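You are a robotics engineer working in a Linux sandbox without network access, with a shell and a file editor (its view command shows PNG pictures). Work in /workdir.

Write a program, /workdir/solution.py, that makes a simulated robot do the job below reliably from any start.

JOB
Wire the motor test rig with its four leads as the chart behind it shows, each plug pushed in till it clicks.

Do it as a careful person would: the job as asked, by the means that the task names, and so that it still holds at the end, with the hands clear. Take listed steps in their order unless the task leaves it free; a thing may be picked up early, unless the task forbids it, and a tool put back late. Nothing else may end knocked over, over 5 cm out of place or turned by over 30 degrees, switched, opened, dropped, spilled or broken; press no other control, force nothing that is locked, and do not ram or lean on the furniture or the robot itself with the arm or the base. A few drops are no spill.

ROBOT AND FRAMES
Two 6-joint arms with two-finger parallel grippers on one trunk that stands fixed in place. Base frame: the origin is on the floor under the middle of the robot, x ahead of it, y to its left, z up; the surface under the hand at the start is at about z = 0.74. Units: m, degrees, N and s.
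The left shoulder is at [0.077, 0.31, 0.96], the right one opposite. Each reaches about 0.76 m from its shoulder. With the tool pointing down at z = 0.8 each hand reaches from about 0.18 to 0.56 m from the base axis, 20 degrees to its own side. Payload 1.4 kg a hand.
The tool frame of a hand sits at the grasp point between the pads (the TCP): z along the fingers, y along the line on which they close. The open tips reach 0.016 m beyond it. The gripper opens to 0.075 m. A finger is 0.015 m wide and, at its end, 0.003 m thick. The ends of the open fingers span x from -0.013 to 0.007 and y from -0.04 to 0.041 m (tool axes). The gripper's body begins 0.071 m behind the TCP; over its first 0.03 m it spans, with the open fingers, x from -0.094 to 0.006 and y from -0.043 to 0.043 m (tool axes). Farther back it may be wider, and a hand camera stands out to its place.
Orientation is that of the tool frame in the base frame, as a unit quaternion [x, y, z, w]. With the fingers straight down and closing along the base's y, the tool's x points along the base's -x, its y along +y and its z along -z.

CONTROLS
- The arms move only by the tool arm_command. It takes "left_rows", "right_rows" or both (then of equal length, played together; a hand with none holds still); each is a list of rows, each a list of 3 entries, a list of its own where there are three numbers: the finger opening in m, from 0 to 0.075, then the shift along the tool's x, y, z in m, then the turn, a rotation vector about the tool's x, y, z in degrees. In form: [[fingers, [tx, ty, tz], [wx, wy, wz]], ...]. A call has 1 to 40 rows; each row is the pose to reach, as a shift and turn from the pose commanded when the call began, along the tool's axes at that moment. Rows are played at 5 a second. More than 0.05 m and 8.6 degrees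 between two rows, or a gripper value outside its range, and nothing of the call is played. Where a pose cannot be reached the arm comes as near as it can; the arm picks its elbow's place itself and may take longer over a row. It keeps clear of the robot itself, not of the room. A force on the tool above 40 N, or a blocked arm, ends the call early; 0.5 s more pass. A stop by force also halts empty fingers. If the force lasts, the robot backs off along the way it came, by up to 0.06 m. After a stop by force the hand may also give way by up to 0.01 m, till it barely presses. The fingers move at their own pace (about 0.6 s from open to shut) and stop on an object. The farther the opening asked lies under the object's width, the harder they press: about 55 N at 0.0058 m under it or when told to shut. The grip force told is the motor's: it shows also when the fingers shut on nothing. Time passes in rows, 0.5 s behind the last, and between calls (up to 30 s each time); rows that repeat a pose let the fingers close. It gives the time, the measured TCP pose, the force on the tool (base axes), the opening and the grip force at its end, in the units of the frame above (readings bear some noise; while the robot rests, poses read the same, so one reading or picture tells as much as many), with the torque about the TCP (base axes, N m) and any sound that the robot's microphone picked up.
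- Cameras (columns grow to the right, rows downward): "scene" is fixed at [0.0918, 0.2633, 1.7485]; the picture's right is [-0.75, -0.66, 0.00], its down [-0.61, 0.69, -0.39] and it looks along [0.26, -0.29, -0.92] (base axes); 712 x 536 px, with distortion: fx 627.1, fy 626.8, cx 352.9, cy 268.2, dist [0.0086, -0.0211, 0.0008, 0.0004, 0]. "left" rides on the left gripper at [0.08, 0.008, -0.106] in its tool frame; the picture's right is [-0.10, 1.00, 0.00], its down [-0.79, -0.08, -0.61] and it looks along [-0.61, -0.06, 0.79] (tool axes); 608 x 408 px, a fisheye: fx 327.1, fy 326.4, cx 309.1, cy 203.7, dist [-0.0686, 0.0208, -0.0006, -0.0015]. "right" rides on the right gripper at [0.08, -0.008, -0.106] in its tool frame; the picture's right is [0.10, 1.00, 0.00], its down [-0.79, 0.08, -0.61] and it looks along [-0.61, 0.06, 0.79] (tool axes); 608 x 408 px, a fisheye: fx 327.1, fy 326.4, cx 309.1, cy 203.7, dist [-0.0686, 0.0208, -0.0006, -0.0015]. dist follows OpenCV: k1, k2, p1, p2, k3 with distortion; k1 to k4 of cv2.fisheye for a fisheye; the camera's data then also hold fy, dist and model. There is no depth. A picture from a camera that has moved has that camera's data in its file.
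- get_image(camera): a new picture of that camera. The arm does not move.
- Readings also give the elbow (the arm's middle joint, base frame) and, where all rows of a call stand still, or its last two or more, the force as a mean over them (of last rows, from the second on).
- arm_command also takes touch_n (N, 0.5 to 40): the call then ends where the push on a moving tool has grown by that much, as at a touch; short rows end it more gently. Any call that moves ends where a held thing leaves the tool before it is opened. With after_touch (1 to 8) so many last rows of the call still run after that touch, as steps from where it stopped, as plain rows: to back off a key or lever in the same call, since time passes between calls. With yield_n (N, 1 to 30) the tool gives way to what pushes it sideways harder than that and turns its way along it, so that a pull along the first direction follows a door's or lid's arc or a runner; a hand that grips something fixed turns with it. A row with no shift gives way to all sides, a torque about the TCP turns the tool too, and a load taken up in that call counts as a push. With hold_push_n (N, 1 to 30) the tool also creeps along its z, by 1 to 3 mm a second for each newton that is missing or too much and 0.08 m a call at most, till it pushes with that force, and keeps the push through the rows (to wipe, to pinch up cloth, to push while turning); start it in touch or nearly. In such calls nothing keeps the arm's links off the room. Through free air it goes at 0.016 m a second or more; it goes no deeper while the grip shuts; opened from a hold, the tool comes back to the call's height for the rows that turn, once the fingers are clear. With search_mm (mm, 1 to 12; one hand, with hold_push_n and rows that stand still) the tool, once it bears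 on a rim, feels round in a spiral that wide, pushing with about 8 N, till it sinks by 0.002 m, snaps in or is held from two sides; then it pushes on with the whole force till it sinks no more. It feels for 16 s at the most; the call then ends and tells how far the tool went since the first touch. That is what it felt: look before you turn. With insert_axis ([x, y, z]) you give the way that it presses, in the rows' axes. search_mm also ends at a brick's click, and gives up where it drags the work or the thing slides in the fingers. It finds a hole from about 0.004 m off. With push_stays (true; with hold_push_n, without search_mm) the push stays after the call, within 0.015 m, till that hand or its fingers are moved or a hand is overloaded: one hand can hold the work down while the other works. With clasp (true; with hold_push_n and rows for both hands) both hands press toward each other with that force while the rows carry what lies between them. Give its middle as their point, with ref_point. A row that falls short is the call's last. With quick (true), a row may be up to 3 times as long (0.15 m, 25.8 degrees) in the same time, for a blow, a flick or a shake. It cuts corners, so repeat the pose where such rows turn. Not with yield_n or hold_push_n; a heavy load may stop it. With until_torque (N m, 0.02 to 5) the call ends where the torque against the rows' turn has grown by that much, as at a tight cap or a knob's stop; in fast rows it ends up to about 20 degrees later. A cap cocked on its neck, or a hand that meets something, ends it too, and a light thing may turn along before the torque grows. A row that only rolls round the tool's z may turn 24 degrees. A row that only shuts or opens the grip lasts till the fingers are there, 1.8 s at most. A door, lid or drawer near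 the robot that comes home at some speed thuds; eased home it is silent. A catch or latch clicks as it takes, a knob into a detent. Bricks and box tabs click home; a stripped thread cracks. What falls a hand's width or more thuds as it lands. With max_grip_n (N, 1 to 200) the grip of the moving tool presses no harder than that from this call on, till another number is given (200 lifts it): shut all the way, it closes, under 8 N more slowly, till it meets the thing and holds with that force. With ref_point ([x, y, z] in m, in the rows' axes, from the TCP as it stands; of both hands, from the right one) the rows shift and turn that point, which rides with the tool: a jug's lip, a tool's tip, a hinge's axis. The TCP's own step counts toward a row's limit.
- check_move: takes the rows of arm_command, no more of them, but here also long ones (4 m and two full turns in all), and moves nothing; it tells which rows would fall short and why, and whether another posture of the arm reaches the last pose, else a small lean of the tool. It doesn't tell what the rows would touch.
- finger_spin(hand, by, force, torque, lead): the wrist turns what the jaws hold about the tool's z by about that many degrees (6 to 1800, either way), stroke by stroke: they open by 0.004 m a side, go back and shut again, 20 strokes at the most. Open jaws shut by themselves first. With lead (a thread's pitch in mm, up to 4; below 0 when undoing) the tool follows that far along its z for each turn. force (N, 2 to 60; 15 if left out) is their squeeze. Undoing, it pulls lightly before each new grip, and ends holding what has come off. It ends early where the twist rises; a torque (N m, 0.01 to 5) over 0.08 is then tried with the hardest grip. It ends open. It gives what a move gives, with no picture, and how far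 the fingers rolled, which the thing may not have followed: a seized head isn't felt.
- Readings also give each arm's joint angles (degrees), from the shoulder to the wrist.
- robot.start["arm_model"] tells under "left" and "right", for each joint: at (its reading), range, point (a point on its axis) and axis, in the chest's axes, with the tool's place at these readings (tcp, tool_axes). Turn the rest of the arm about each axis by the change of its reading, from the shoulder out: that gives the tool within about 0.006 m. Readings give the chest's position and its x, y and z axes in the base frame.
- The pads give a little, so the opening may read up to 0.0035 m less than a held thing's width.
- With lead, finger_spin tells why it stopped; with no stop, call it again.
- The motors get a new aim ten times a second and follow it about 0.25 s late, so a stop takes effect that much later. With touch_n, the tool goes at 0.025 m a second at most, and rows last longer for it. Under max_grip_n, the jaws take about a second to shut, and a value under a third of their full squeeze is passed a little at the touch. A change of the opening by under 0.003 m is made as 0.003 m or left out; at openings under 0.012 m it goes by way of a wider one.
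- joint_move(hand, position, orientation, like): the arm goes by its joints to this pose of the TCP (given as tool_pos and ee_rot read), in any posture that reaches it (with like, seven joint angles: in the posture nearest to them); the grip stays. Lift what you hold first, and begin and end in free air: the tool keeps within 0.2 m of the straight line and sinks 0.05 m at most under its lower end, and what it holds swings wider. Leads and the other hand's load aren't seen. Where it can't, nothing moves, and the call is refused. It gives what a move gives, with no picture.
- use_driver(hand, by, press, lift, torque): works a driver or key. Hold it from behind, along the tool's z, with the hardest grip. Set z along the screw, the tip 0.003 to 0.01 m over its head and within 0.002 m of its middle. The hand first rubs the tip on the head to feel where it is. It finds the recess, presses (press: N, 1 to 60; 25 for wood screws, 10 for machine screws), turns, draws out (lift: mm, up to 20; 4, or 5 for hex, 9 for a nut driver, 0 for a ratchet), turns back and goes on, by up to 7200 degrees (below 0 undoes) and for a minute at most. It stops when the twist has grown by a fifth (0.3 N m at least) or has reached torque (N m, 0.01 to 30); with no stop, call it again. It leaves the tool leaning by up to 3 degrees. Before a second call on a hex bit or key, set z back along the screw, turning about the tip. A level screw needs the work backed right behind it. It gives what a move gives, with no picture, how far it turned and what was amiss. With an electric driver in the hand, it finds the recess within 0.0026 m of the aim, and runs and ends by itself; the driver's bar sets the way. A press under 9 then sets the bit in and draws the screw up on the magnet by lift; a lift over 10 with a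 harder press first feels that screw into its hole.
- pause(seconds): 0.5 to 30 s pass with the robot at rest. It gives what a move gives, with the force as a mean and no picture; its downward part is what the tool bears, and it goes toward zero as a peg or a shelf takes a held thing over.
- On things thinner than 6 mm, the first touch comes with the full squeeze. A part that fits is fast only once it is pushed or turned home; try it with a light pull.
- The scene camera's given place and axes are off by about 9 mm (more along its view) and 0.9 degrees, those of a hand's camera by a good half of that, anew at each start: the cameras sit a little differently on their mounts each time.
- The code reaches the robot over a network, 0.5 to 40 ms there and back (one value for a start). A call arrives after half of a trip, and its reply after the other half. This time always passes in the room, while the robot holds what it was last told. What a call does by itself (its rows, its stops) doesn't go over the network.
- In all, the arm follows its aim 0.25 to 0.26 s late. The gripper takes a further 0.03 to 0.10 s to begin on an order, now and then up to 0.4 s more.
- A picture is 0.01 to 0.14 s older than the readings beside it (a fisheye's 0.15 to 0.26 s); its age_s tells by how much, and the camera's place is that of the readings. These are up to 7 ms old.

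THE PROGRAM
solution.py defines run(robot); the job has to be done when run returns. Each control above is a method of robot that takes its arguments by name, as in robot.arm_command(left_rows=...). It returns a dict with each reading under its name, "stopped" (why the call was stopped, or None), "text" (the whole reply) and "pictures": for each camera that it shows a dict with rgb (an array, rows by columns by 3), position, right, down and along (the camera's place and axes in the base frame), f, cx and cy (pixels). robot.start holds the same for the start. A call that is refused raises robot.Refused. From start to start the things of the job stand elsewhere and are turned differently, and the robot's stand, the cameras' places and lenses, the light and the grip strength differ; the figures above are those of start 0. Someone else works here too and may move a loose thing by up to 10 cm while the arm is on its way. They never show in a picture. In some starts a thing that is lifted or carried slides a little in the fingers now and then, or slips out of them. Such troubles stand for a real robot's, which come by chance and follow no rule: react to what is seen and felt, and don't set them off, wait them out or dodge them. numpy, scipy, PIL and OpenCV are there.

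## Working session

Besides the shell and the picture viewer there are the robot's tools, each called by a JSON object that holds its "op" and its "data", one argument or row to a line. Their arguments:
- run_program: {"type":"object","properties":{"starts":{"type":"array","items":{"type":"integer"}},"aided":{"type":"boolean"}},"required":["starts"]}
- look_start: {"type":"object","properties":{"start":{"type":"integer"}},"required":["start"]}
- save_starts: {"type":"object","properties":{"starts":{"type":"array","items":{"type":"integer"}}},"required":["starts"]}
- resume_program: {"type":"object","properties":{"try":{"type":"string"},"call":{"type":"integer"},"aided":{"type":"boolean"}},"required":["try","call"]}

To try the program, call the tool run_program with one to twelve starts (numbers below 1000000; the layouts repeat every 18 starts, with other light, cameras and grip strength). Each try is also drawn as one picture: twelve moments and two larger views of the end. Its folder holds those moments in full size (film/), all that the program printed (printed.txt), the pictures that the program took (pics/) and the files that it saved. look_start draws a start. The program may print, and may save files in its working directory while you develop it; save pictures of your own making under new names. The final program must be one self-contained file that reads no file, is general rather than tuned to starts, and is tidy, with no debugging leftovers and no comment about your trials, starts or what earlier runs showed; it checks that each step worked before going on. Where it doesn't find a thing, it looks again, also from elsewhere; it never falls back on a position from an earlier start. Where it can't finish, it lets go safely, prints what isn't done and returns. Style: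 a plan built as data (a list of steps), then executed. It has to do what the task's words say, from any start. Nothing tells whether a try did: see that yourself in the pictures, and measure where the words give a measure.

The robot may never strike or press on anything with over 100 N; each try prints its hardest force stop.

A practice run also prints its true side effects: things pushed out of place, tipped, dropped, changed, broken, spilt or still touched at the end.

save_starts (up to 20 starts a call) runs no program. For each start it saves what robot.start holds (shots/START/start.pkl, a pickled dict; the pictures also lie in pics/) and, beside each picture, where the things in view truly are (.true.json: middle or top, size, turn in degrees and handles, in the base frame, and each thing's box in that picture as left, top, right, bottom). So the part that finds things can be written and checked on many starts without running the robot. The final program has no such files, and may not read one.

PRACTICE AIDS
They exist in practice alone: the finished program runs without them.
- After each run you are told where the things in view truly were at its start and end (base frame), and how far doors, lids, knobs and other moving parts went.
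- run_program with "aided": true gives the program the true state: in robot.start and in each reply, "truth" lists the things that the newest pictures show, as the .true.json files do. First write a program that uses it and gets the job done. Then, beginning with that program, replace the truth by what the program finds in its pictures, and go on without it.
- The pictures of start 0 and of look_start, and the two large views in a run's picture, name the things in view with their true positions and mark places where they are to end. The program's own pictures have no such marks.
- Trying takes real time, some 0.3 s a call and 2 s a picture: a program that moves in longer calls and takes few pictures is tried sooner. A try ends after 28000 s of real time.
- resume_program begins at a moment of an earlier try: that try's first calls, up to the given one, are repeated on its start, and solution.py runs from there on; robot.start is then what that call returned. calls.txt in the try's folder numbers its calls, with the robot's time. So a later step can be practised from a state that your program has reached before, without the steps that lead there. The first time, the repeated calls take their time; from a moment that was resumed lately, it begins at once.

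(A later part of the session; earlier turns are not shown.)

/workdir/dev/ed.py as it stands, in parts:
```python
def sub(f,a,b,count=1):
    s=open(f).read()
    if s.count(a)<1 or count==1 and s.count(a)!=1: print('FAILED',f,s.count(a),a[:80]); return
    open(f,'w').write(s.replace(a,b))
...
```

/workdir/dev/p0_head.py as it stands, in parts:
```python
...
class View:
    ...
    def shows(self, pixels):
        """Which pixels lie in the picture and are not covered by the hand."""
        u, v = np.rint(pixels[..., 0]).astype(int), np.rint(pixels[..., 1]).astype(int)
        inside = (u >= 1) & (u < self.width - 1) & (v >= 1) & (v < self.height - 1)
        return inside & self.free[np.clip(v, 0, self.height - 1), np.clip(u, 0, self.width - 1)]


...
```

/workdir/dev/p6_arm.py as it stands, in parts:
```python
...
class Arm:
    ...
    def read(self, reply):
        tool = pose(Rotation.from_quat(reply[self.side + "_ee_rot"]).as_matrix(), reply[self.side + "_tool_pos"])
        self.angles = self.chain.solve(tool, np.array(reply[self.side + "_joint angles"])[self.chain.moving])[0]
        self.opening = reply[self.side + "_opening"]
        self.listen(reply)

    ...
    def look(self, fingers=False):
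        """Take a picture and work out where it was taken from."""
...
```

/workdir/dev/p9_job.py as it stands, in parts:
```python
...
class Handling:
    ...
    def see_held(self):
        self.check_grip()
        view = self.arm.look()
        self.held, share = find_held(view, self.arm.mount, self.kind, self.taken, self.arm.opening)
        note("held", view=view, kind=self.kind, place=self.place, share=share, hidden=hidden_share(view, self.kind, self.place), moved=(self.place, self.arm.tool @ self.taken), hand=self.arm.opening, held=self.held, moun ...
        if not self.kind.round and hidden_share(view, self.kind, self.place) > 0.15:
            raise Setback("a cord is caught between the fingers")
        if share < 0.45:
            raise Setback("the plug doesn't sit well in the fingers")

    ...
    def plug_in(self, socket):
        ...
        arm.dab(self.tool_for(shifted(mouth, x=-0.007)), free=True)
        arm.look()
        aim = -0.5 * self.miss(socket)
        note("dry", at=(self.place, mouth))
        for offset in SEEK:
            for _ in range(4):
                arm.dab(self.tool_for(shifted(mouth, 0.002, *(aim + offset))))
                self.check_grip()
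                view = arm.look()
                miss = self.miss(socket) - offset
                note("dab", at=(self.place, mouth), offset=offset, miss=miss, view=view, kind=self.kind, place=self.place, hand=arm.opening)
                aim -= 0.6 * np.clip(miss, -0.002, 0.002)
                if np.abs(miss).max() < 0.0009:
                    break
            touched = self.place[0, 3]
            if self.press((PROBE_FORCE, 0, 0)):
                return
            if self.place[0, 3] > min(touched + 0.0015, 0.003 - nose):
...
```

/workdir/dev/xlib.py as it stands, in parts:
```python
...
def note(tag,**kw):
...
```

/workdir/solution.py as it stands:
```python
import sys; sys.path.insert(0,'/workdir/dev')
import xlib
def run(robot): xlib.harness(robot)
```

```bash
cd /workdir/dev; cat p1_rigdata.py p2_rig.py p3_solids.py
```

```text
# ---------------------------------------------------------------- the rig
# Rig frame: x = 0 on the modules' front and growing into them, y = 0 in their middle, z = 0 on the table.

SOCKET_HEIGHT = 0.0407
SOCKETS = {"SUPPLY OUT": 0.209, "THROTTLE OUT": 0.134, "METER IN": 0.075, "METER OUT": 0.025,
           "DRIVER SIGNAL": -0.030, "DRIVER POWER": -0.080, "DRIVER MOTOR": -0.130, "STAND IN": -0.205}

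# left end, right end, top, colour of the front, colour of the top
MODULES = [(0.250, 0.168, 0.0828, (93, 92, 94), (165, 158, 160)), (0.163, 0.105, 0.0708, (38, 59, 90), (80, 105, 152)),
           (0.100, 0.000, 0.0708, (31, 69, 66), (66, 120, 120)), (-0.005, -0.155, 0.0708, (37, 36, 35), (80, 78, 77)),
           (-0.160, -0.250, 0.0708, (148, 144, 133), (222, 210, 200))]
BASE_COLOUR, TABLE_COLOUR, CHART_COLOUR = (105, 86, 60), (127, 135, 120), (208, 194, 181)

CHART_FOOT, CHART_LEAN = np.array([0.1098, 0.0, 0.0743]), 25.2

# The lettering, line by line: face, level on that face, letter height, and each word's middle (y) and width.
LETTERING = [
    ("front", 0.0606, 0.0088, [("OUT", 0.209, 0.026), ("OUT", 0.134, 0.026), ("IN", 0.075, 0.0123),
                               ("OUT", 0.025, 0.026), ("IN", -0.2056, 0.0123)]),
    ("front", 0.0606, 0.0075, [("SIGNAL", -0.0297, 0.040), ("POWER", -0.0798, 0.040), ("MOTOR", -0.1298, 0.040)]),
    ("top", 0.0087, 0.0072, [("OUT", 0.2091, 0.021), ("OUT", 0.1341, 0.021), ("IN", 0.0751, 0.010),
                             ("OUT", 0.0251, 0.021), ("IN", -0.2056, 0.010), ("SIGNAL", -0.0298, 0.037),
                             ("POWER", -0.0798, 0.037), ("MOTOR", -0.1298, 0.037)]),
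    ("top", 0.0237, 0.0100, [("SUPPLY", 0.2088, 0.051), ("METER", 0.0501, 0.051), ("DRIVER", -0.0799, 0.051),
                             ("STAND", -0.2052, 0.051)]),
    ("top", 0.0237, 0.0070, [("THROTTLE", 0.1341, 0.051)]),
    ("chart", 0.0904, 0.0153, [("SUPPLY", 0.1246, 0.089), ("OUT", 0.0526, 0.0469), ("METER", -0.0557, 0.0778),
                               ("IN", -0.1116, 0.0222)]),
    ("chart", 0.0664, 0.0139, [("METER", 0.1338, 0.0705), ("OUT", 0.0721, 0.0425), ("DRIVER", -0.0280, 0.0761),
                               ("POWER", -0.1092, 0.0761)]),
    ("chart", 0.0428, 0.0124, [("THROTTLE", 0.1213, 0.0963), ("OUT", 0.0502, 0.0381), ("DRIVER", -0.0387, 0.0682),
                               ("SIGNAL", -0.1108, 0.0682)]),
    ("chart", 0.0190, 0.0150, [("DRIVER", 0.1277, 0.0825), ("MOTOR", 0.0407, 0.0813), ("STAND", -0.0802, 0.0752),
                               ("IN", -0.1338, 0.0218)]),
]
LETTER_WIDTHS = {"I": 278, "M": 833, "W": 944, "O": 778, "G": 778, "E": 667, "P": 667, "S": 667, "V": 667,
                 "Y": 667, "L": 611, "T": 611}


@dataclass
class Mark:
    """A word on the rig or its chart: its look, and where its middle lies."""
    name: str
    face: str
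    middle: np.ndarray
    down: np.ndarray
    texel: float
    look: np.ndarray


def draw_word(word, width, height, texel):
    """The word in white on black, with a margin, at this size of a texel."""
    cells = np.array([LETTER_WIDTHS.get(letter, 722) for letter in word], float)
    fine = 80 / height
    size = np.array([round(width / texel) + 4, round(height / texel) + 6])
    canvas = np.zeros(np.rint(size[::-1] * texel * fine).astype(int), np.uint8)
    middles = canvas.shape[1] / 2 + (np.cumsum(cells) - cells / 2 - cells.sum() / 2) * width * fine / cells.sum()
    for letter, middle in zip(word, middles):
        glyph = np.zeros((160, 160), np.uint8)
        cv2.putText(glyph, letter, (30, 110), cv2.FONT_HERSHEY_SIMPLEX, 3.1, 255, 16)
        x, y, w, h = cv2.boundingRect(glyph)
        left, top = round(middle - w / 2), (canvas.shape[0] - h) // 2
        canvas[top:top + h, left:left + w] |= glyph[y:y + h, x:x + w]
    return cv2.resize(canvas, tuple(size), interpolation=cv2.INTER_AREA).astype(np.float32)


@lru_cache(None)
def rig_marks():
    marks = []
    chart_up = turn("y", CHART_LEAN)[:, 2]
    for face, level, height, words in LETTERING:
        for word, y, width in words:
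            top = next((m[2] for m in MODULES if m[1] < y < m[0]), 0)
            middle, down = {"front": ([0, y, level], [0, 0, -1]), "top": ([level, y, top], [-1, 0, 0]),
                            "chart": (CHART_FOOT + level * chart_up + [0, y, 0], -chart_up)}[face]
            ink = -1 if face == "chart" or y < MODULES[-1][0] else 1
            texel = height / 12
            marks.append(Mark(word, face, np.array(middle, float), np.array(down, float), texel,
                              ink * draw_word(word, width, height, texel)))
    return marks


@lru_cache(None)
def rig_colours():
    """Points on the rig and around it, with the tones to expect there."""
    points, colours = [], []
    for index, y in enumerate(np.arange(-0.258, 0.259, 0.004)):
        stagger = (index * 0.382) % 1
        for left, right, top, front_colour, top_colour in MODULES:
            if right < y < left:
                points += [(0, y, 0.013 + 0.018 * stagger), (0, y, 0.050), (0.003 + 0.03 * stagger, y, top)]
                colours += [front_colour, front_colour, top_colour]
        points += [(-0.006, y, 0.001 + 0.011 * stagger), (-0.008 - 0.025 * stagger, y, 0)]
        colours += [BASE_COLOUR, TABLE_COLOUR]
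        if -0.16 < y < 0.24 and index % 2:
            points.append(CHART_FOOT + [0.003, y, 0.006])
            colours.append(CHART_COLOUR)
    return np.array(points, np.float32), tones(colours)


def rough_camera(view, guess, cover):
    """Search round the guess for the camera pose that makes the rig's colours fit the picture best."""
    points, expected = rig_colours()
    image = tones(cv2.GaussianBlur(view.rgb, (0, 0), 1.2))
    scale = np.array([0.14, 0.14, 0.45], np.float32)

    def costs(steps):
        axes = (Rotation.from_rotvec(steps[:, :3]).as_matrix() @ guess[:3, :3]).astype(np.float32)
        pixels = view.pixels((points - (guess[:3, 3] + steps[:, 3:])[:, None].astype(np.float32)) @ axes)
        seen = view.shows(pixels)
        misfit = (sample(image, pixels) - expected) / scale
        misfit -= (misfit * seen[..., None]).sum(1, keepdims=True) / np.maximum(seen.sum(1), 1)[:, None, None]
        return np.where(seen, 1 - np.exp(-(misfit ** 2).sum(-1)), 0.5).mean(1)

    return nudged(guess, search(costs, cover, 0.001)[0])


def match_mark(view, camera, mark, reach):
    """Find a mark within `reach` texels of where it should be: its pixel, and that pixel's weights."""
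    right = np.array([0.0, -1.0, 0.0])
    ends = view.project(mark.middle + mark.texel * np.array([[0, 0, 0], right, mark.down]), camera)
    stretch = (ends[1:] - ends[0]).T
    facing = np.cross(mark.down, right) @ (camera[:3, 3] - mark.middle) > 0
    if not facing or not view.shows(ends[0]) or abs(np.linalg.det(stretch)) < 1e-3:
        return None
    texels_per_pixel = np.linalg.norm(np.linalg.inv(stretch), axis=1)
    if texels_per_pixel.max() > 3.2:
        return None
    rows, columns = mark.look.shape
    across = (np.arange(columns + 2 * reach) - (columns - 1) / 2 - reach) * mark.texel
    along = (np.arange(rows + 2 * reach) - (rows - 1) / 2 - reach) * mark.texel
    pixels = view.project(mark.middle + across[None, :, None] * right + along[:, None, None] * mark.down, camera)
    if view.shows(pixels[reach:-reach, reach:-reach]).mean() < 0.85:
        return None
    look = cv2.GaussianBlur(mark.look, (0, 0), 0.9 * texels_per_pixel[0], sigmaY=0.9 * texels_per_pixel[1])
    score = cv2.matchTemplate(sample(view.grey, pixels), look, cv2.TM_CCOEFF_NORMED)
    row, column = np.unravel_index(score.argmax(), score.shape)
    if score[row, column] < 0.68 or not (0 < row < 2 * reach and 0 < column < 2 * reach):
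        return None
    shift = np.array([column - reach + peak_offset(score[row, column - 1:column + 2]),
                      row - reach + peak_offset(score[row - 1:row + 2, column])]) * mark.texel
    return view.project(mark.middle + shift[0] * right + shift[1] * mark.down, camera), float(score[row, column])


def peak_offset(three):
    return 0.5 * (three[0] - three[2]) / min(three[0] - 2 * three[1] + three[2], -1e-6)


def fine_camera(view, guess, cover, camera):
    """Refine `camera` on the rig's lettering. Gives the pose, its covariance and the marks that agree with it."""
    for reach, tolerance in ((20, 10), (8, 4), (4, 2)):
        found = [(mark, match_mark(view, camera, mark, reach)) for mark in rig_marks()]
        found = [(mark, hit[0]) for mark, hit in found if hit]
        if len(found) < 3:
            return guess, cover, []
        points, pixels = np.array([m.middle for m, _ in found]), np.array([p for _, p in found])
        noise = np.array([{"front": 0.2, "top": 0.35, "chart": 0.4}[m.face] for m, _ in found])[:, None]
        step, rest = fit(lambda step: (view.project(points, nudged(guess, step)) - pixels) / noise,
                          difference(camera, guess), cover, tolerance, 10)
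        camera = nudged(guess, step)
        errors = np.linalg.norm(view.project(points, camera) - pixels, axis=1)
        agreed = [pair for pair, error in zip(found, errors) if error < 1.2]
    return camera, rest, agreed


# ---------------------------------------------------------------- solids and their outlines

class Solid:
    """A convex body: the hull of its corners, grown all round by `rounding`."""

    def __init__(self, corners, rounding=0.0):
        self.corners, self.rounding = np.array(corners, float), rounding
        hull = ConvexHull(self.corners)
        self.planes = np.unique(hull.equations.round(6), axis=0)
        edges = [(np.delete(hull.simplices[face], k), hull.equations[[face, other]])
                 for face, others in enumerate(hull.neighbors) for k, other in enumerate(others)
                 if face < other and hull.equations[face, :3] @ hull.equations[other, :3] < 0.99999]
        self.ends = self.corners[np.array([ends for ends, _ in edges])]
        self.sides = np.array([sides for _, sides in edges])

    def hides(self, eye, points, margin=0.0):
        """Which points the body, grown by a margin, covers when seen from the eye."""
        height = self.planes[:, :3] @ eye + self.planes[:, 3] - margin - self.rounding
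        rate = (points - eye) @ self.planes[:, :3].T
        crossing = -height / np.where(np.abs(rate) < 1e-12, 1e-12, rate)
        return np.where(rate < 0, crossing, 0).max(-1) < np.where(rate >= 0, crossing, 1).min(-1)

    def edges(self, eye, spacing):
        """Points along the edges that show: where, which way the edge runs, and whether it is part of the outline."""
        facing = self.sides[..., :3] @ eye + self.sides[..., 3] > 0
        sharp = (self.sides[:, 0, :3] * self.sides[:, 1, :3]).sum(1) < 0.5
        outline = facing[:, 0] != facing[:, 1]
        rows = []
        for index in np.flatnonzero(outline | facing.all(1) & sharp):
            (a, b), ridge = self.ends[index], unit(self.sides[index, :, :3].sum(0))
            if np.cross(a - eye, b - a) @ ridge < 0:
                a, b = b, a
            out = self.rounding * (unit(np.cross(a - eye, b - a)) if outline[index] else ridge)
            count = max(1, round(np.linalg.norm(b - a) / spacing))
            rows += [np.r_[a + out + (b - a) * (k + 0.5) / count, unit(b - a), outline[index]] for k in range(count)]
        rows = np.array(rows)
        return rows[:, :3], rows[:, 3:6], rows[:, 6] > 0

    def cover(self, view, place):
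        """The body's outline in a picture, as a polygon; `place` is its pose in the camera's axes."""
        along = np.linspace(0, 1, 6)[:, None, None]
        pixels = view.pixels(apply(place, self.ends[:, 0] * along + self.ends[:, 1] * (1 - along)))
        return cv2.convexHull(np.rint(pixels.reshape(-1, 2)).astype(np.int32))


def block(xs, ys, zs, rounding=0.0):
    xs, ys, zs = np.array([xs, ys, zs]) + [rounding, -rounding]
    return Solid([(x, y, z) for x in xs for y in ys for z in zs], rounding)


def rod(sections, rounding=0.0):
    """A round body along x, from its core's radius at several places."""
    angles = np.radians(np.arange(0, 360, 15))
    return Solid([(x, r * np.cos(a), r * np.sin(a)) for x, r in sections for a in angles], rounding)


def edge_normals(view, place, points, tangents):
    """Pixels of edge points, and the edges' outward directions there."""
    pixels = view.pixels(apply(place, points))
    along = unit(view.pixels(apply(place, points + 1e-4 * tangents)) - pixels)
    return pixels, np.c_[-along[:, 1], along[:, 0]]


def edge_offsets(view, pixels, normals, reach, liking):
    """How far out along its normal each edge really lies, and how clear it is. `liking` rates inner and outer colours."""
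    steps = np.arange(-reach - 1.5, reach + 1.6, 0.5)
    profile = sample(view.rgb, pixels[:, None] + normals[:, None] * steps[:, None])
    inner, outer = profile[:, :-6], profile[:, 6:]
    change = outer - inner
    steepness = ((profile[:, 4:-2] - profile[:, 2:-4]) * unit(change)).sum(-1)
    clarity = steepness * liking(inner, outer)
    best = (clarity * np.exp(-0.5 * (steps[3:-3] / reach) ** 2)).argmax(1)
    row = np.arange(len(pixels))
    rises = (np.diff(profile[row[:, None], best[:, None] + np.arange(7)], axis=1) * change[row, best, None]).sum(-1)
    rises = np.maximum(rises, 0) ** 2 + 1e-9
    return steps[3 + best] + rises @ np.arange(-1.25, 1.3, 0.5) / rises.sum(1), clarity[row, best]


def showing_edges(parts, eye, spacing):
    """The edge points of these bodies that none of the others hides, with the number of the body they belong to."""
    found = []
    for index, part in enumerate(parts):
        points, tangents, outline = part.edges(eye, spacing)
        shows = ~np.any([other.hides(eye, points, 2e-4) for other in parts if other is not part], axis=0)
        found.append((points[shows], tangents[shows], outline[shows], np.full(shows.sum(), index)))
    return [np.concatenate(column) for column in zip(*found)]


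# ---------------------------------------------------------------- the hand

# A finger's cross-sections from tip to root, in tool axes with its pad at y = 0: z, the inner and outer y of the
# face toward the camera, and the x and y of the far edge.
FINGER = [(0.016, 0.0, 0.00266, -0.0047, 0.0), (0.002, 0.0, 0.0052, -0.0175, 0.0),
          (-0.011, 0.0009, 0.0075, -0.0294, 0.0009), (-0.049, 0.004, 0.0234, -0.067, 0.004),
          (-0.066, 0.005, 0.0245, -0.085, 0.005)]
FINGER_BACK = 0.0065
RAIL = ((-0.094, 0.007), (-0.038, 0.038), (-0.100, -0.0635))


@lru_cache(64)
def gripper(opening):
    """The pieces of the two fingers at this opening, and the rail they ride on."""
    rings = [np.array([(FINGER_BACK, inner, z), (FINGER_BACK, outer, z), (x, y, z), (x, y + 0.001, z)])
             for z, inner, outer, x, y in FINGER]
    return [Solid((np.r_[a, b] + [0, opening / 2, 0]) * [1, side, 1])
            for a, b in zip(rings, rings[1:]) for side in (1, -1)] + [block(*RAIL)]


def hand_mask(view, mount, opening):
    mask = np.zeros(view.grey.shape, np.uint8)
    for part in gripper(round(opening, 4)):
        cv2.fillConvexPoly(mask, part.cover(view, inverse(mount)), 1)
    return cv2.dilate(mask, np.ones((3, 3))) > 0


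def find_mount(view, guess, cover, opening):
    """The camera's pose in the tool frame, from the outline of the fingers: pose, covariance, share that agrees."""
    points, tangents, outline, _ = showing_edges(gripper(round(opening, 4)), guess[:3, 3], 0.001)
    use = outline & (points[:, 2] > -0.045)
    points, tangents = points[use], tangents[use]
    normals = edge_normals(view, inverse(guess), points, tangents)[1]
    light = np.log(cv2.GaussianBlur(view.grey, (0, 0), 1.5) + 12)

    def costs(shifts):
        pixels = view.project(points[::2] - shifts[:, None], guess)
        inner, outer = sample(light, pixels - 2.5 * normals[::2]), sample(light, pixels + 2.5 * normals[::2])
        return -np.clip(outer - inner, -0.5, 0.5).mean(1)

    def darker_inside(inner, outer):
        return inner.mean(-1) < 0.7 * outer.mean(-1)

    step = np.r_[0, 0, 0, search(costs, cover[3:, 3:], 0.001, rounds=25)[0]]
    for reach in (4, 2, 2):
        pixels, normals = edge_normals(view, inverse(nudged(guess, step)), points, tangents)
        offsets, clarity = edge_offsets(view, pixels, normals, reach, darker_inside)
        found, weight = pixels + normals * offsets[:, None], (clarity > 6)[:, None] / 1.5

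        def misfit(step):
            return ((view.project(points, nudged(guess, step)) - found) * normals).sum(1, keepdims=True) * weight

        step, rest = fit(misfit, step, cover, 0.15 * reach)
    return nudged(guess, step), rest, np.mean((clarity > 6) & (np.abs(offsets) < 1))
```

```bash
cd /workdir/dev; cat p4_plugs.py; cat xlib.py; cat brief.sh; cat ed.py
```

```text
# ---------------------------------------------------------------- the plugs
# Plug frame: the origin on the axis where the nose leaves the body, x along the nose, z across the flat side.

@dataclass(frozen=True)
class Kind:
    """A kind of lead: the hues of its plugs and cord, the size of body and nose, and how round their edges are."""
    name: str
    hue: tuple
    cord_hue: tuple
    round: bool
    body: tuple
    nose: tuple
    rounding: tuple


# A hue is an angle on the colour circle, how far it may be off, and how strong the colour usually is.
RED = Kind("red", (70, 19, 0.45), (3, 13, 0.45), False, (0.028, 0.021, 0.0108), (0.010, 0.018, 0.0078), (0.001, 0.0007))
BLUE = Kind("blue", (-121, 22, 0.33), (-121, 22, 0.3), True, (0.028, 0.012, 0.012), (0.014, 0.0035, 0.0035), (0.0005, 0.0015))
BLACK = Kind("black", (30, 16, 0.42), None, False, (0.028, 0.021, 0.0108), (0.010, 0.018, 0.006), (0.001, 0.0007))
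KINDS = (RED, BLUE, BLACK)
SLEEVE = 0.008
EDGE_NOISE = 1.2
LYING_DOUBT = spread((7, 7, 6), (0.005, 0.005, 0.0035))


@lru_cache(None)
def plug_parts(kind):
    """Body, nose and the cord's sleeve."""
    (length, width, height), (nose, nose_width, nose_height), (body_round, nose_round) = kind.body, kind.nose, kind.rounding
    sleeve = rod([(-length, 0.004), (-length - SLEEVE, 0.003)])
    if kind.round:
        return [rod([(x, width / 2 - body_round) for x in (body_round - length, -body_round)], body_round),
                rod([(x, nose_width / 2 - nose_round) for x in (0, nose - nose_round)], nose_round), sleeve]
    return [block((-length, 0), (-width / 2, width / 2), (-height / 2, height / 2), body_round),
            block((-0.002, nose), (-nose_width / 2, nose_width / 2), (-nose_height / 2, nose_height / 2), nose_round), sleeve]


def tint(rgb, hue):
    """How strongly pixels have this hue: 0 not at all, 1 as strongly as is usual."""
    angle, width, usual = hue
    a, b = rgb[..., 0] - rgb[..., 1], rgb[..., 1] - rgb[..., 2]
    off = (np.degrees(np.arctan2(b, a)) - angle + 180) % 360 - 180
    return np.exp(-(off / width) ** 4) * np.hypot(a, b) / (rgb.max(axis=-1) + 12) / usual


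def likeness(rgb, hue):
    return np.clip(2 * tint(rgb, hue) - 0.7, 0, 1)


def plug_edges(view, camera, kind, place, hand):
    """The visible outline of a plug's coloured part: points, their pixels, outward normals and share of the outline.

    `hand` is None, or the opening of the fingers that hold the plug.
    """
    parts, eye = plug_parts(kind), apply(inverse(place), camera[:3, 3])
    points, tangents, outline, part = showing_edges(parts, eye, 0.001)
    pixels, normals = edge_normals(view, inverse(camera) @ place, points, tangents)
    if kind.round:
        use = outline & (part == 0)
    else:
        beyond = points + 0.05 * unit(points - eye)
        use = outline & ((part == 0) & ~parts[1].hides(eye, beyond) | (part == 1) & ~parts[0].hides(eye, beyond))
    if hand is None:
        use &= view.shows(pixels)
    else:
        use &= ~np.any([piece.hides(camera[:3, 3], apply(place, points), -0.0003)
                        for piece in gripper(round(hand, 4))[:4]], axis=0)
    lengths = np.linalg.norm(view.project(apply(place, points + 0.001 * tangents), camera) - pixels, axis=1)
    return points[use], pixels[use], normals[use], lengths[use]


def rough_plug(view, camera, kind, guess, cover, hand=None):
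    """Search round the guess for the pose at which the plug's outline parts its colour from the rest."""
    points, _, normals, lengths = plug_edges(view, camera, kind, guess, hand)
    if len(points) < 10:
        return guess
    image = cv2.GaussianBlur(np.minimum(tint(view.rgb, kind.hue), 1), (0, 0), 1.5)

    def costs(steps):
        turned = np.einsum("nij,pj->npi", Rotation.from_rotvec(steps[:, :3]).as_matrix() @ guess[:3, :3], points)
        pixels = view.project(turned + guess[:3, 3] + steps[:, None, 3:], camera)
        return (sample(image, pixels + 2.5 * normals) - sample(image, pixels - 2.5 * normals)) @ lengths / lengths.sum()

    return nudged(guess, search(costs, cover, 0.002, 500, 30)[0])


def plug_evidence(view, camera, kind, place, reach, hand):
    """The plug's edge points, the pixels where they are found, the edges' normals and how much each one counts."""
    points, pixels, normals, lengths = plug_edges(view, camera, kind, place, hand)
    if not len(points):
        return points, pixels, normals, lengths

    def liking(inner, outer):
        inside, outside = tint(inner, kind.hue), tint(outer, kind.hue)
        return np.clip(2.5 * inside - 0.4, 0, 1) * np.clip(0.35 + 2 * (inside - outside), 0.1, 1)

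    offsets, clarity = edge_offsets(view, pixels, normals, reach, liking)
    return points, pixels + normals * offsets[:, None], normals, np.clip(clarity / 8 - 0.3, 0, 1) * np.sqrt(lengths / 2.5)


def fine_plug(view, camera, kind, guess, cover, place, hand=None):
    """Refine `place` on the plug's edges: pose, covariance, and the share of the edges that are where they should be.

    Blur makes a plug look a little larger or smaller than it is; that is a seventh unknown, in pixels.
    """
    for reach in (5, 3, 2, 2):
        points, found, normals, weight = plug_evidence(view, camera, kind, place, reach, hand)
        if weight.sum() < 5:
            return guess, cover, 0.0

        def errors(step):
            pixels = view.project(apply(nudged(guess, step[:6]), points), camera)
            return ((pixels - found) * normals).sum(1, keepdims=True) + step[6]

        step, rest = fit(lambda step: errors(step) * weight[:, None] / EDGE_NOISE, np.r_[difference(place, guess), 0],
                         block_diag(cover, 0.4 ** 2), 0.3 * reach / EDGE_NOISE)
        place = nudged(guess, step[:6])
    return place, rest[:6, :6], float(np.mean((weight > 0.15) & (np.abs(errors(step)[:, 0]) < 0.8)))


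def find_held(view, mount, kind, taken, opening):
    """The pose of a plug in the tool frame, and the share of its edges that agree. It was gripped in the pose `taken`.

    A picture says little about the plug's distance, so that is left nearly as it was.
    """
    ray, axes = unit(taken[:3, 3] - mount[:3, 3]), taken[:3, :3]
    across, cover = np.eye(3) - np.outer(ray, ray), spread((1 if kind.round else 6, 5, 1.5), (0.003, 0.0007, 0.003))
    cover[:3, :3] = axes @ cover[:3, :3] @ axes.T
    cover[3:, 3:] = across @ cover[3:, 3:] @ across + 0.0015 ** 2 * np.outer(ray, ray)
    starts = (taken, rough_plug(view, mount, kind, taken, cover, opening))
    place, _, share = max((fine_plug(view, mount, kind, taken, cover, start, opening) for start in starts), key=lambda hit: hit[2])
    return place, share


def hidden_share(view, kind, place):
    """How much of the top of a held flat plug is hidden by something of another colour."""
    top = [[(along * -kind.body[0], across * kind.body[1], kind.body[2] / 2) for along in np.linspace(0.3, 0.95, 6)]
           for across in np.linspace(-0.42, 0.42, 15)]
    return float(np.mean(sample(tint(view.rgb, kind.hue), view.project(apply(place, top))) < 0.3))


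def find_seated(view, kind, home):
    """How far a plug stands out of the socket at `home`: None if the picture doesn't show it, infinite if there is no plug."""
    if not view.shows(view.project(apply(home, list(product((0, -0.02, -0.045), (-0.012, 0.012), (0,)))))).all():
        return None
    points, _, normals, lengths = plug_edges(view, view.pose, kind, home, None)
    rear, gaps = points[:, 0] < -0.012, np.arange(-0.004, 0.016, 0.001)
    colour = np.minimum(tint(view.rgb, kind.hue) * view.rgb.max(axis=-1) / np.median(view.grey), 1)
    pixels = view.project(apply(home, points[rear] - gaps[:, None, None] * (1, 0, 0)))
    contrast = sample(colour, pixels - 1.5 * normals[rear]) - sample(colour, pixels + 1.5 * normals[rear])
    scores = np.average(contrast, axis=1, weights=lengths[rear])
    return gaps[scores.argmax()] if scores.max() > 0.3 else np.inf


def silhouette(view, parts, place, grow=0):
    mask = np.zeros(view.grey.shape, np.uint8)
    for part in parts:
        cv2.fillConvexPoly(mask, part.cover(view, inverse(view.pose) @ place), 1)
    return cv2.dilate(mask, np.ones((2 * grow + 1, 2 * grow + 1))) > 0


def cord_likeness(view, kind):
    """How much each pixel looks like this kind's cord; a black one is whatever is dull and much darker than around."""
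    if kind.cord_hue:
        return likeness(view.rgb, kind.cord_hue)
    around = cv2.medianBlur(np.clip(view.grey, 0, 255).astype(np.uint8), 25) + 12.0
    dark = np.clip(2.5 * np.log(around / (view.grey + 12)) - 0.7, 0, 1)
    return (dark * np.exp(-(tones(view.rgb)[..., :2] ** 2).sum(-1) / 0.47 ** 2)).astype(np.float32)


def lying(kind, x, y, heading):
    """The pose of a plug that lies flat on the table with the middle of its body at this place."""
    return pose(turn("z", heading), (x, y, kind.body[2] / 2)) @ pose(None, (kind.body[0] / 2, 0, 0))


def best_lying(view, kind, colour, cord, spots):
    """Of all headings and these pixels for its middle, the one that fits a plug best: score and pose."""
    middle = view.on_level(spots.mean(axis=0), kind.body[2] / 2)[0]
    shifts = (spots - view.project(middle))[:, None]
    tail = np.outer(np.arange(-0.052, -0.037, 0.002), (1, 0, 0))
    best = (0.0, None)
    for heading in range(0, 360, 12):
        place = lying(kind, *middle[:2], heading)
        points, tangents, outline, part = showing_edges(plug_parts(kind), apply(inverse(place), view.pose[:3, 3]), 0.003)
        use = outline & (part <= (0 if kind.round else 1))
        pixels, normals = edge_normals(view, inverse(view.pose) @ place, points[use], tangents[use])
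        inner, outer = (sample(colour, pixels + way * 1.8 * normals + shifts) for way in (-1, 1))
        scores = (inner - 0.6 * outer).mean(1) + 0.25 * sample(cord, view.project(apply(place, tail)) + shifts).mean(1)
        if scores.max() > best[0]:
            found = view.on_level(spots[scores.argmax()], kind.body[2] / 2)[0]
            best = (scores.max(), lying(kind, *found[:2], heading))
    return best


def find_plugs(view, kind, region):
    """The plugs of a kind that lie in this region of a placed picture: score, pose and covariance, best first."""
    colour = likeness(view.rgb, kind.hue) * region
    cord = cv2.dilate(cord_likeness(view, kind), np.ones((3, 3)))
    found = []
    while len(found) < 6:
        depth = cv2.distanceTransform((colour > 0.5).astype(np.uint8), cv2.DIST_L2, 3)
        _, deepest, _, peak = cv2.minMaxLoc(depth)
        if deepest < 2.8:
            break
        blobs = cv2.connectedComponents((depth > 0.55 * deepest).astype(np.uint8))[1]
        blob = blobs == blobs[peak[::-1]]
        spots = np.argwhere(blob)[:, ::-1].astype(float)
        score, place = best_lying(view, kind, colour, cord, spots[::1 + len(spots) // 500])
        if score > 0.5:
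            place, doubt, _ = fine_plug(view, view.pose, kind, place, LYING_DOUBT, place)
            found.append((score, place, doubt))
            blob = silhouette(view, plug_parts(kind), place, 1)
        colour[blob] = 0
        colour[peak[::-1]] = 0
    return sorted(found, key=lambda hit: -hit[0])


from lib import *
import lib, pickle, time, json, glob, os, sys, traceback
np.set_printoptions(linewidth=200,suppress=True)
def dd(a,b):
    d=difference(a,b); return f'{np.degrees(d[:3]).round(1)} {(d[3:]*1000).round(1)}'
def origin_of(s):
    s%=18; return np.array({1:(0.49,-0.074),2:(0.49,-0.074),3:(0.54,0.076),16:(0.54,0.076),7:(0.54,-0.024)}.get(s,(0.49,-0.024))+(0.74,))
def start_truth(s):
    T={}
    for f in glob.glob(f'/workdir/shots/{s}/pics/*.true.json'):
        d=json.load(open(f)); d=d if isinstance(d,list) else d.get('things',d)
        for t in d: T[t['name'],tuple(t['centre'])]=t
    return list(T.values())
def sheet(T,n,name='/workdir/view/a.png'):
    T=list(T)
    while len(T)%n: T.append(T[0]*0)
    cv2.imwrite(name,np.vstack([np.hstack(T[k:k+n]) for k in range(0,len(T),n)]))
KIND={k.name:k for k in KINDS}
class Logged:
    """Counts calls, keeps the newest reply and picture name."""
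    def __init__(s,robot): s.robot=robot; s.start=robot.start; s.Refused=robot.Refused; s.last=robot.start; s.n=0; s.truth=None; s.pic=None; s.calls=[]
    def __getattr__(s,name):
        if name.startswith('__'): raise AttributeError(name)
        def call(**kw):
            r=getattr(s.robot,name)(**kw); s.n+=1
            if 'time' in r: s.last=r
            if r.get('truth'): s.truth=r['truth']
            if name=='get_image': s.pic=(s.n,kw['camera'])
            if r.get('stopped') or r.get('heard'): out(f"   !{s.n} {r.get('stopped') or ''} {r.get('heard') or ''}")
            s.calls.append((name,kw,{k:v for k,v in r.items() if k not in('pictures','text')}))
            return r
        return call
LOG=[]; LINES=[]; CTX={}
def out(line): LINES.append(line)
def true_near(kind,place):
    R=CTX['robot']; T=[t for t in R.truth or [] if 'plug' in t['name'] and t['name'].startswith(kind.name)]
    if not T: return ''
    c=apply(place,[(kind.nose[0]-0.036)/2,0,0])+CTX['origin']
    t=min(T,key=lambda t:np.linalg.norm(c-t['centre']))
    return f" T{((c-t['centre'])*1000).round(1)} {(heading_of(place)-t['yaw']-90+180)%360-180:.0f} {t.get('tilt')}"
def note(tag,**kw):
    R=CTX['robot']; e=dict(tag=tag,n=R.n,pic=R.pic,time=R.last['time']); s=f"{R.n} {tag}"
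    for k,v in kw.items():
        if k=='view': e['camera']=v.pose; e['marks']=len(v.marks); s+=f' m{len(v.marks)}'
        elif k=='kind': e[k]=v.name
        elif k=='camera': e[k]=v
        elif k=='table':
            e['plugs']=[(p.kind.name,p.lead,p.pose,p.fresh) for p in v.plugs]; e['cords']={k.name:np.packbits(c) for k,c in v.cords.items()}; e['seated']={a:b.kind.name for a,b in v.seated.items()}
            s+=' '+' '.join(f"{p.lead[:3]}({p.pose[0,3]*1000:.0f},{p.pose[1,3]*1000:.0f},{heading_of(p.pose):.0f})" for p in v.plugs if p.fresh)
        elif k=='grasp':
            if v: s+=f" {v.plug.lead} {v.arm.side} at({v.plug.pose[0,3]*1000:.0f},{v.plug.pose[1,3]*1000:.0f},{heading_of(v.plug.pose):.0f}) H{v.hold.pitch}/{v.hold.along*1000:.0f}{'b'*v.hold.backward} op{v.opening*1000:.0f} as{v.aside*1000:.0f} en{v.entry if v.entry is None else round(v.entry*1000)} c{v.cost:.2f}"+('' if v.target is None else f" to({v.target[0,3]*1000:.0f},{v.target[1,3]*1000:.0f},{heading_of(v.target):.0f})")
        elif isinstance(v,tuple) and len(v)==2 and np.shape(v[0])==(4,4): e[k]=v; s+=f' {k}{dd(*v)}'
        elif np.shape(v)==(4,4):
            e[k]=v
            if k=='place' and tag in('press','seat'): s+=' '+dd(v,pose(None,(0,min(SOCKETS.values(),key=lambda y:abs(y-v[1,3])),SOCKET_HEIGHT)))
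        elif k=='hand': e[k]=v
        elif isinstance(v,np.ndarray): e[k]=v; s+=f' {k}{(v*1000).round(1)}'
        elif isinstance(v,float): e[k]=v; s+=f' {k}={v:.3g}'
        else: e[k]=str(v); s+=f' {k}={v}'
    if 'place' in kw and 'kind' in kw: s+=true_near(kw['kind'],kw['place'])
    LOG.append(e)
    if tag=='lying' and LOG[-2]['tag']=='_fit': s+=f" sh{LOG[-2]['share']:.2f}"
    if tag[0]!='_': out(s)
lib.note=note
def harness(robot,work=None):
    R=Logged(robot); s=int(os.getcwd().split('start')[-1]); CTX.update(robot=R,origin=origin_of(s)); LOG.clear(); LINES.clear(); t0=time.process_time()
    try: (work or lib.run)(R)
    except Exception: out(traceback.format_exc()); print(traceback.format_exc()[-600:])
    finally:
        open('notes.txt','w').write('\n'.join(LINES)+'\n'); pickle.dump(dict(log=LOG,calls=R.calls),open('log.pkl','wb'))
        print(verdict(R,s),f"calls {R.n} t {R.last['time']:.0f} cpu {time.process_time()-t0:.0f} setbacks {sum(e['tag']=='setback' for e in LOG)} dabs {sum(e['tag']=='dab' for e in LOG)} snaps {sum('snap' in e.get('heard','') for e in LOG)}")
def verdict(R,s):
    T=[t for t in R.truth or [] if 'plug' in t['name']]; o=origin_of(s)
    return 'seen in:%d'%sum(any(np.abs(np.array(t['centre'])-o-(-0.012,y,0.042)).max()<0.0025 for t in T) for y in SOCKETS.values())
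@lru_cache(8)
def run_log(run): return pickle.load(open(run+'/log.pkl','rb'))
def load_view(run,pic):
    k=sum(c[0]=='get_image' for c in run_log(run)['calls'][:pic[0]])-1
    F=sorted((f for f in glob.glob(f'{run}/pics/*.png') if not os.path.basename(f).startswith('000')),key=lambda f:int(os.path.basename(f).split('_')[0])); f=F[k]
    d=json.load(open(f[:-3]+'json')); d['rgb']=cv2.imread(f)[...,::-1]
    return View(d)
def rundir(n):
    n=str(n); a,b=(n.split(".")+["*"])[:2]
    return glob.glob(f"/workdir/runs/{int(a):03d}_start{b}")[0]
#!/bin/bash
# brief.sh RUN[.START] : one line per grasp with what followed
for d in /workdir/runs/$(printf %03d ${1%%.*})_start$([[ $1 == *.* ]] && echo ${1##*.} || echo '*'); do echo "== ${d##*/}"
awk '/ grasp /||/ grasp$/{if(l)print l; l=$0; sub(/ grasp/,"",l); sub(/ lead/,"",l); sub(/socket=/,"",l); l=l" |"; next}
/ dab /{l=l"."; next} / press /{l=l ($0~/snap/?"S":"p"); next} / survey /{l=l"o"; next}
/setback/{s=$0; sub(/.*why=/,"",s); l=l" ["$1" "substr(s,1,42)"]"; next} /!.*(pop|thud)/{l=l" "$1 $NF; next} /!.*force/{l=l" "$1"F"; next} /Error|inspect/{l=l" "$0} END{print l}' $d/notes.txt | cut -c1-${2:-200}; done
def sub(f,a,b,count=1):
    s=open(f).read()
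    if s.count(a)<1 or count==1 and s.count(a)!=1: print('FAILED',f,s.count(a),a[:80]); return
    open(f,'w').write(s.replace(a,b))
def between(f,a,b,new):
    s=open(f).read()
    try: i=s.index(a); j=s.index(b,i+1) if b else len(s)
    except ValueError: print('FAILED',f,a[:60],b); return
    open(f,'w').write(s[:i]+new+s[j:])
```

```bash
cd /workdir/dev; cat > build.py <<'EOF'
import glob,re,ast,sys
DOC='''"""Wire the motor test rig with its four leads, as its chart shows.

The hand cameras place themselves by the rig's lettering and find the plugs by their colours and outlines. Each plug is
taken by its sides, measured in the fingers, led into its socket and pushed till it clicks. All sockets are looked at
again at the end.
"""
'''
parts=[open(f).read().strip('\n') for f in sorted(glob.glob('/workdir/dev/p[0-9]*.py'))]
s=DOC+'\n\n\n'.join(parts)+'\n'
s=''.join(l for l in s.splitlines(True) if not l.lstrip().startswith('note('))
s=re.sub(r'(\w+) = (.*)  # only for notes\n',r'\2\n',s)
s=re.sub(r'\n{4,}','\n\n\n',s)
ast.parse(s)
out=sys.argv[1] if len(sys.argv)>1 else '/workdir/solution.py'
open(out,'w').write(s)
print(len(s.splitlines()),'lines; longest',max(map(len,s.splitlines())))
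EOF
cat > e.py <<'EOF'
from ed import *
f='p9_job.py'
sub(f,"                view = arm.look()\n                miss","                view = arm.look()  # only for notes\n                miss")
sub(f,"        view = self.arm.look()\n        note(\"press\"","        view = self.arm.look()  # only for notes\n        note(\"press\"")
EOF
python e.py; python build.py /workdir/dev/final_candidate.py; mkdir -p old/v022; cp p[0-9]*.py old/v022/; cp final_candidate.py old/v022/; ls /workdir/runs | tail -30; cat calls.py; cat t18.py; cat show.py
```

```text
1716 lines; longest 136
007_start0
008_start0
009_start0
010_start0
011_start0
012_start0
013_start0
014_start0
015_start0
016_start0
017_start0
017_start2
017_start3
017_start4
018_start0
018_start1
018_start2
018_start3
018_start4
018_start5
019_start0
019_start3
019_start4
019_start6
020_start6
021_start6
022_start11
022_start3
022_start5
022_start6
from xlib import *
run=rundir(sys.argv[1]); D=run_log(run); a,b=int(sys.argv[2]),int(sys.argv[3]); o=origin_of(int(run.split('start')[-1]))
for n in range(a,b+1):
    name,kw,r=D['calls'][n-1]
    if name!='arm_command': continue
    s=list(kw)[0][:-5]; rows=kw[s+'_rows']; R=Rotation.from_quat(r[s+'_ee_rot']).as_matrix()
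    print(n,s[0],len(rows),'g%.3f'%rows[0][0],'op%.4f'%r[s+'_opening'],((np.array(r[s+'_tool_pos'])-o)*1000).round(),np.round(np.delete(r[s+'_joint angles'],2)),np.round(r[s+'_ft_force']),(r['stopped'] or '')[:40],r.get('heard',''))
# pushes: commanded shift per row, and where they were blocked
from xlib import *
for rr in sys.argv[1:]:
  D=run_log(rundir(rr))
  for e in D['log']:
    if e['tag']=='press':
        name,kw,r=D['calls'][e['n']-2]; rows=list(kw.values())[0]; s=list(kw)[0][:-5]
        sh=[round(np.linalg.norm(x[1])*1000) for x in rows]; an=max(np.linalg.norm(x[2]) for x in rows)
        y=e['place'][1,3]; sock=min(SOCKETS,key=lambda k:abs(SOCKETS[k]-y))
        if '15' not in e['force'][:4]: print(rr,e['n'],s[0],sock[-7:],e['force'],e['heard'],f"x{e['place'][0,3]*1000:.1f} max{max(sh)} rot{an:.0f} n{len(rows)}",(r['stopped'] or '')[8:17],np.round(r[s+'_ft_force']))
# python show.py RUN "[call numbers]" [crop]   : pictures with what was found drawn in
from xlib import *
run=rundir(sys.argv[1]); D=pickle.load(open(run+'/log.pkl','rb')); want=eval(sys.argv[2]); mode=sys.argv[3] if len(sys.argv)>3 else 'full'
T=[]
for n in want:
    e=min([e for e in D['log'] if 'camera' in e],key=lambda e:abs(e['n']-n)); n=e['n']; v=load_view(run,e['pic']); v.pose=e['camera']
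    z={'full':1,'big':2,'crop':3,'top':1}[mode]
    im=cv2.resize((255*(v.rgb/230).clip(0,1)**0.8).astype(np.uint8),None,fx=z,fy=z,interpolation=cv2.INTER_CUBIC)
    P=[(KIND[k],p) for k,l,p,f in e.get('plugs',[]) if f]+([(KIND[e['kind']],e['place'])] if 'place' in e else [])
    for kind,p in P:
        pts=plug_edges(v,v.pose,kind,p,None)[0]
        for u in np.rint((v.project(apply(p,pts))+0.5)*z-0.5).astype(int)[::(2 if z<3 else 1)]:
            if 0<=u[0]<im.shape[1] and 0<=u[1]<im.shape[0]: im[u[1],u[0]]=(255,0,255)
    if mode=='crop':
        c=(v.project(apply(P[0][1],[-0.012,0,0]))+0.5)*z; im=cv2.getRectSubPix(im,(330,330),tuple(c))
    if mode=='top':
        xs=np.arange(0.02,-0.31,-0.0008); ys=np.arange(0.3,-0.3,-0.0008); G=np.stack(np.broadcast_arrays(xs[:,None],ys[None],0.004),-1)
        im=sample(im,v.project(G))
        for k,c in e.get('cords',{}).items():
            m=np.unpackbits(c)[:GRID.shape[0]*GRID.shape[1]].reshape(GRID.shape[:2])[cells(G)]>0
            m&=~(cv2.erode(m.astype(np.uint8),np.ones((3,3)))>0); im[m]={'red':(255,150,150),'blue':(0,255,255),'black':(255,255,255)}[k]
        im=im[::-1,::-1]
    im=np.ascontiguousarray(im[::-1,::-1,::-1]); cv2.putText(im,f"{n} {e['tag']}",(5,18),0,0.6,(255,255,255),2); T.append(im)
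sheet(T,{'full':min(3,len(T)),'big':1,'crop':min(5,len(T)),'top':min(2,len(T))}[mode])
```

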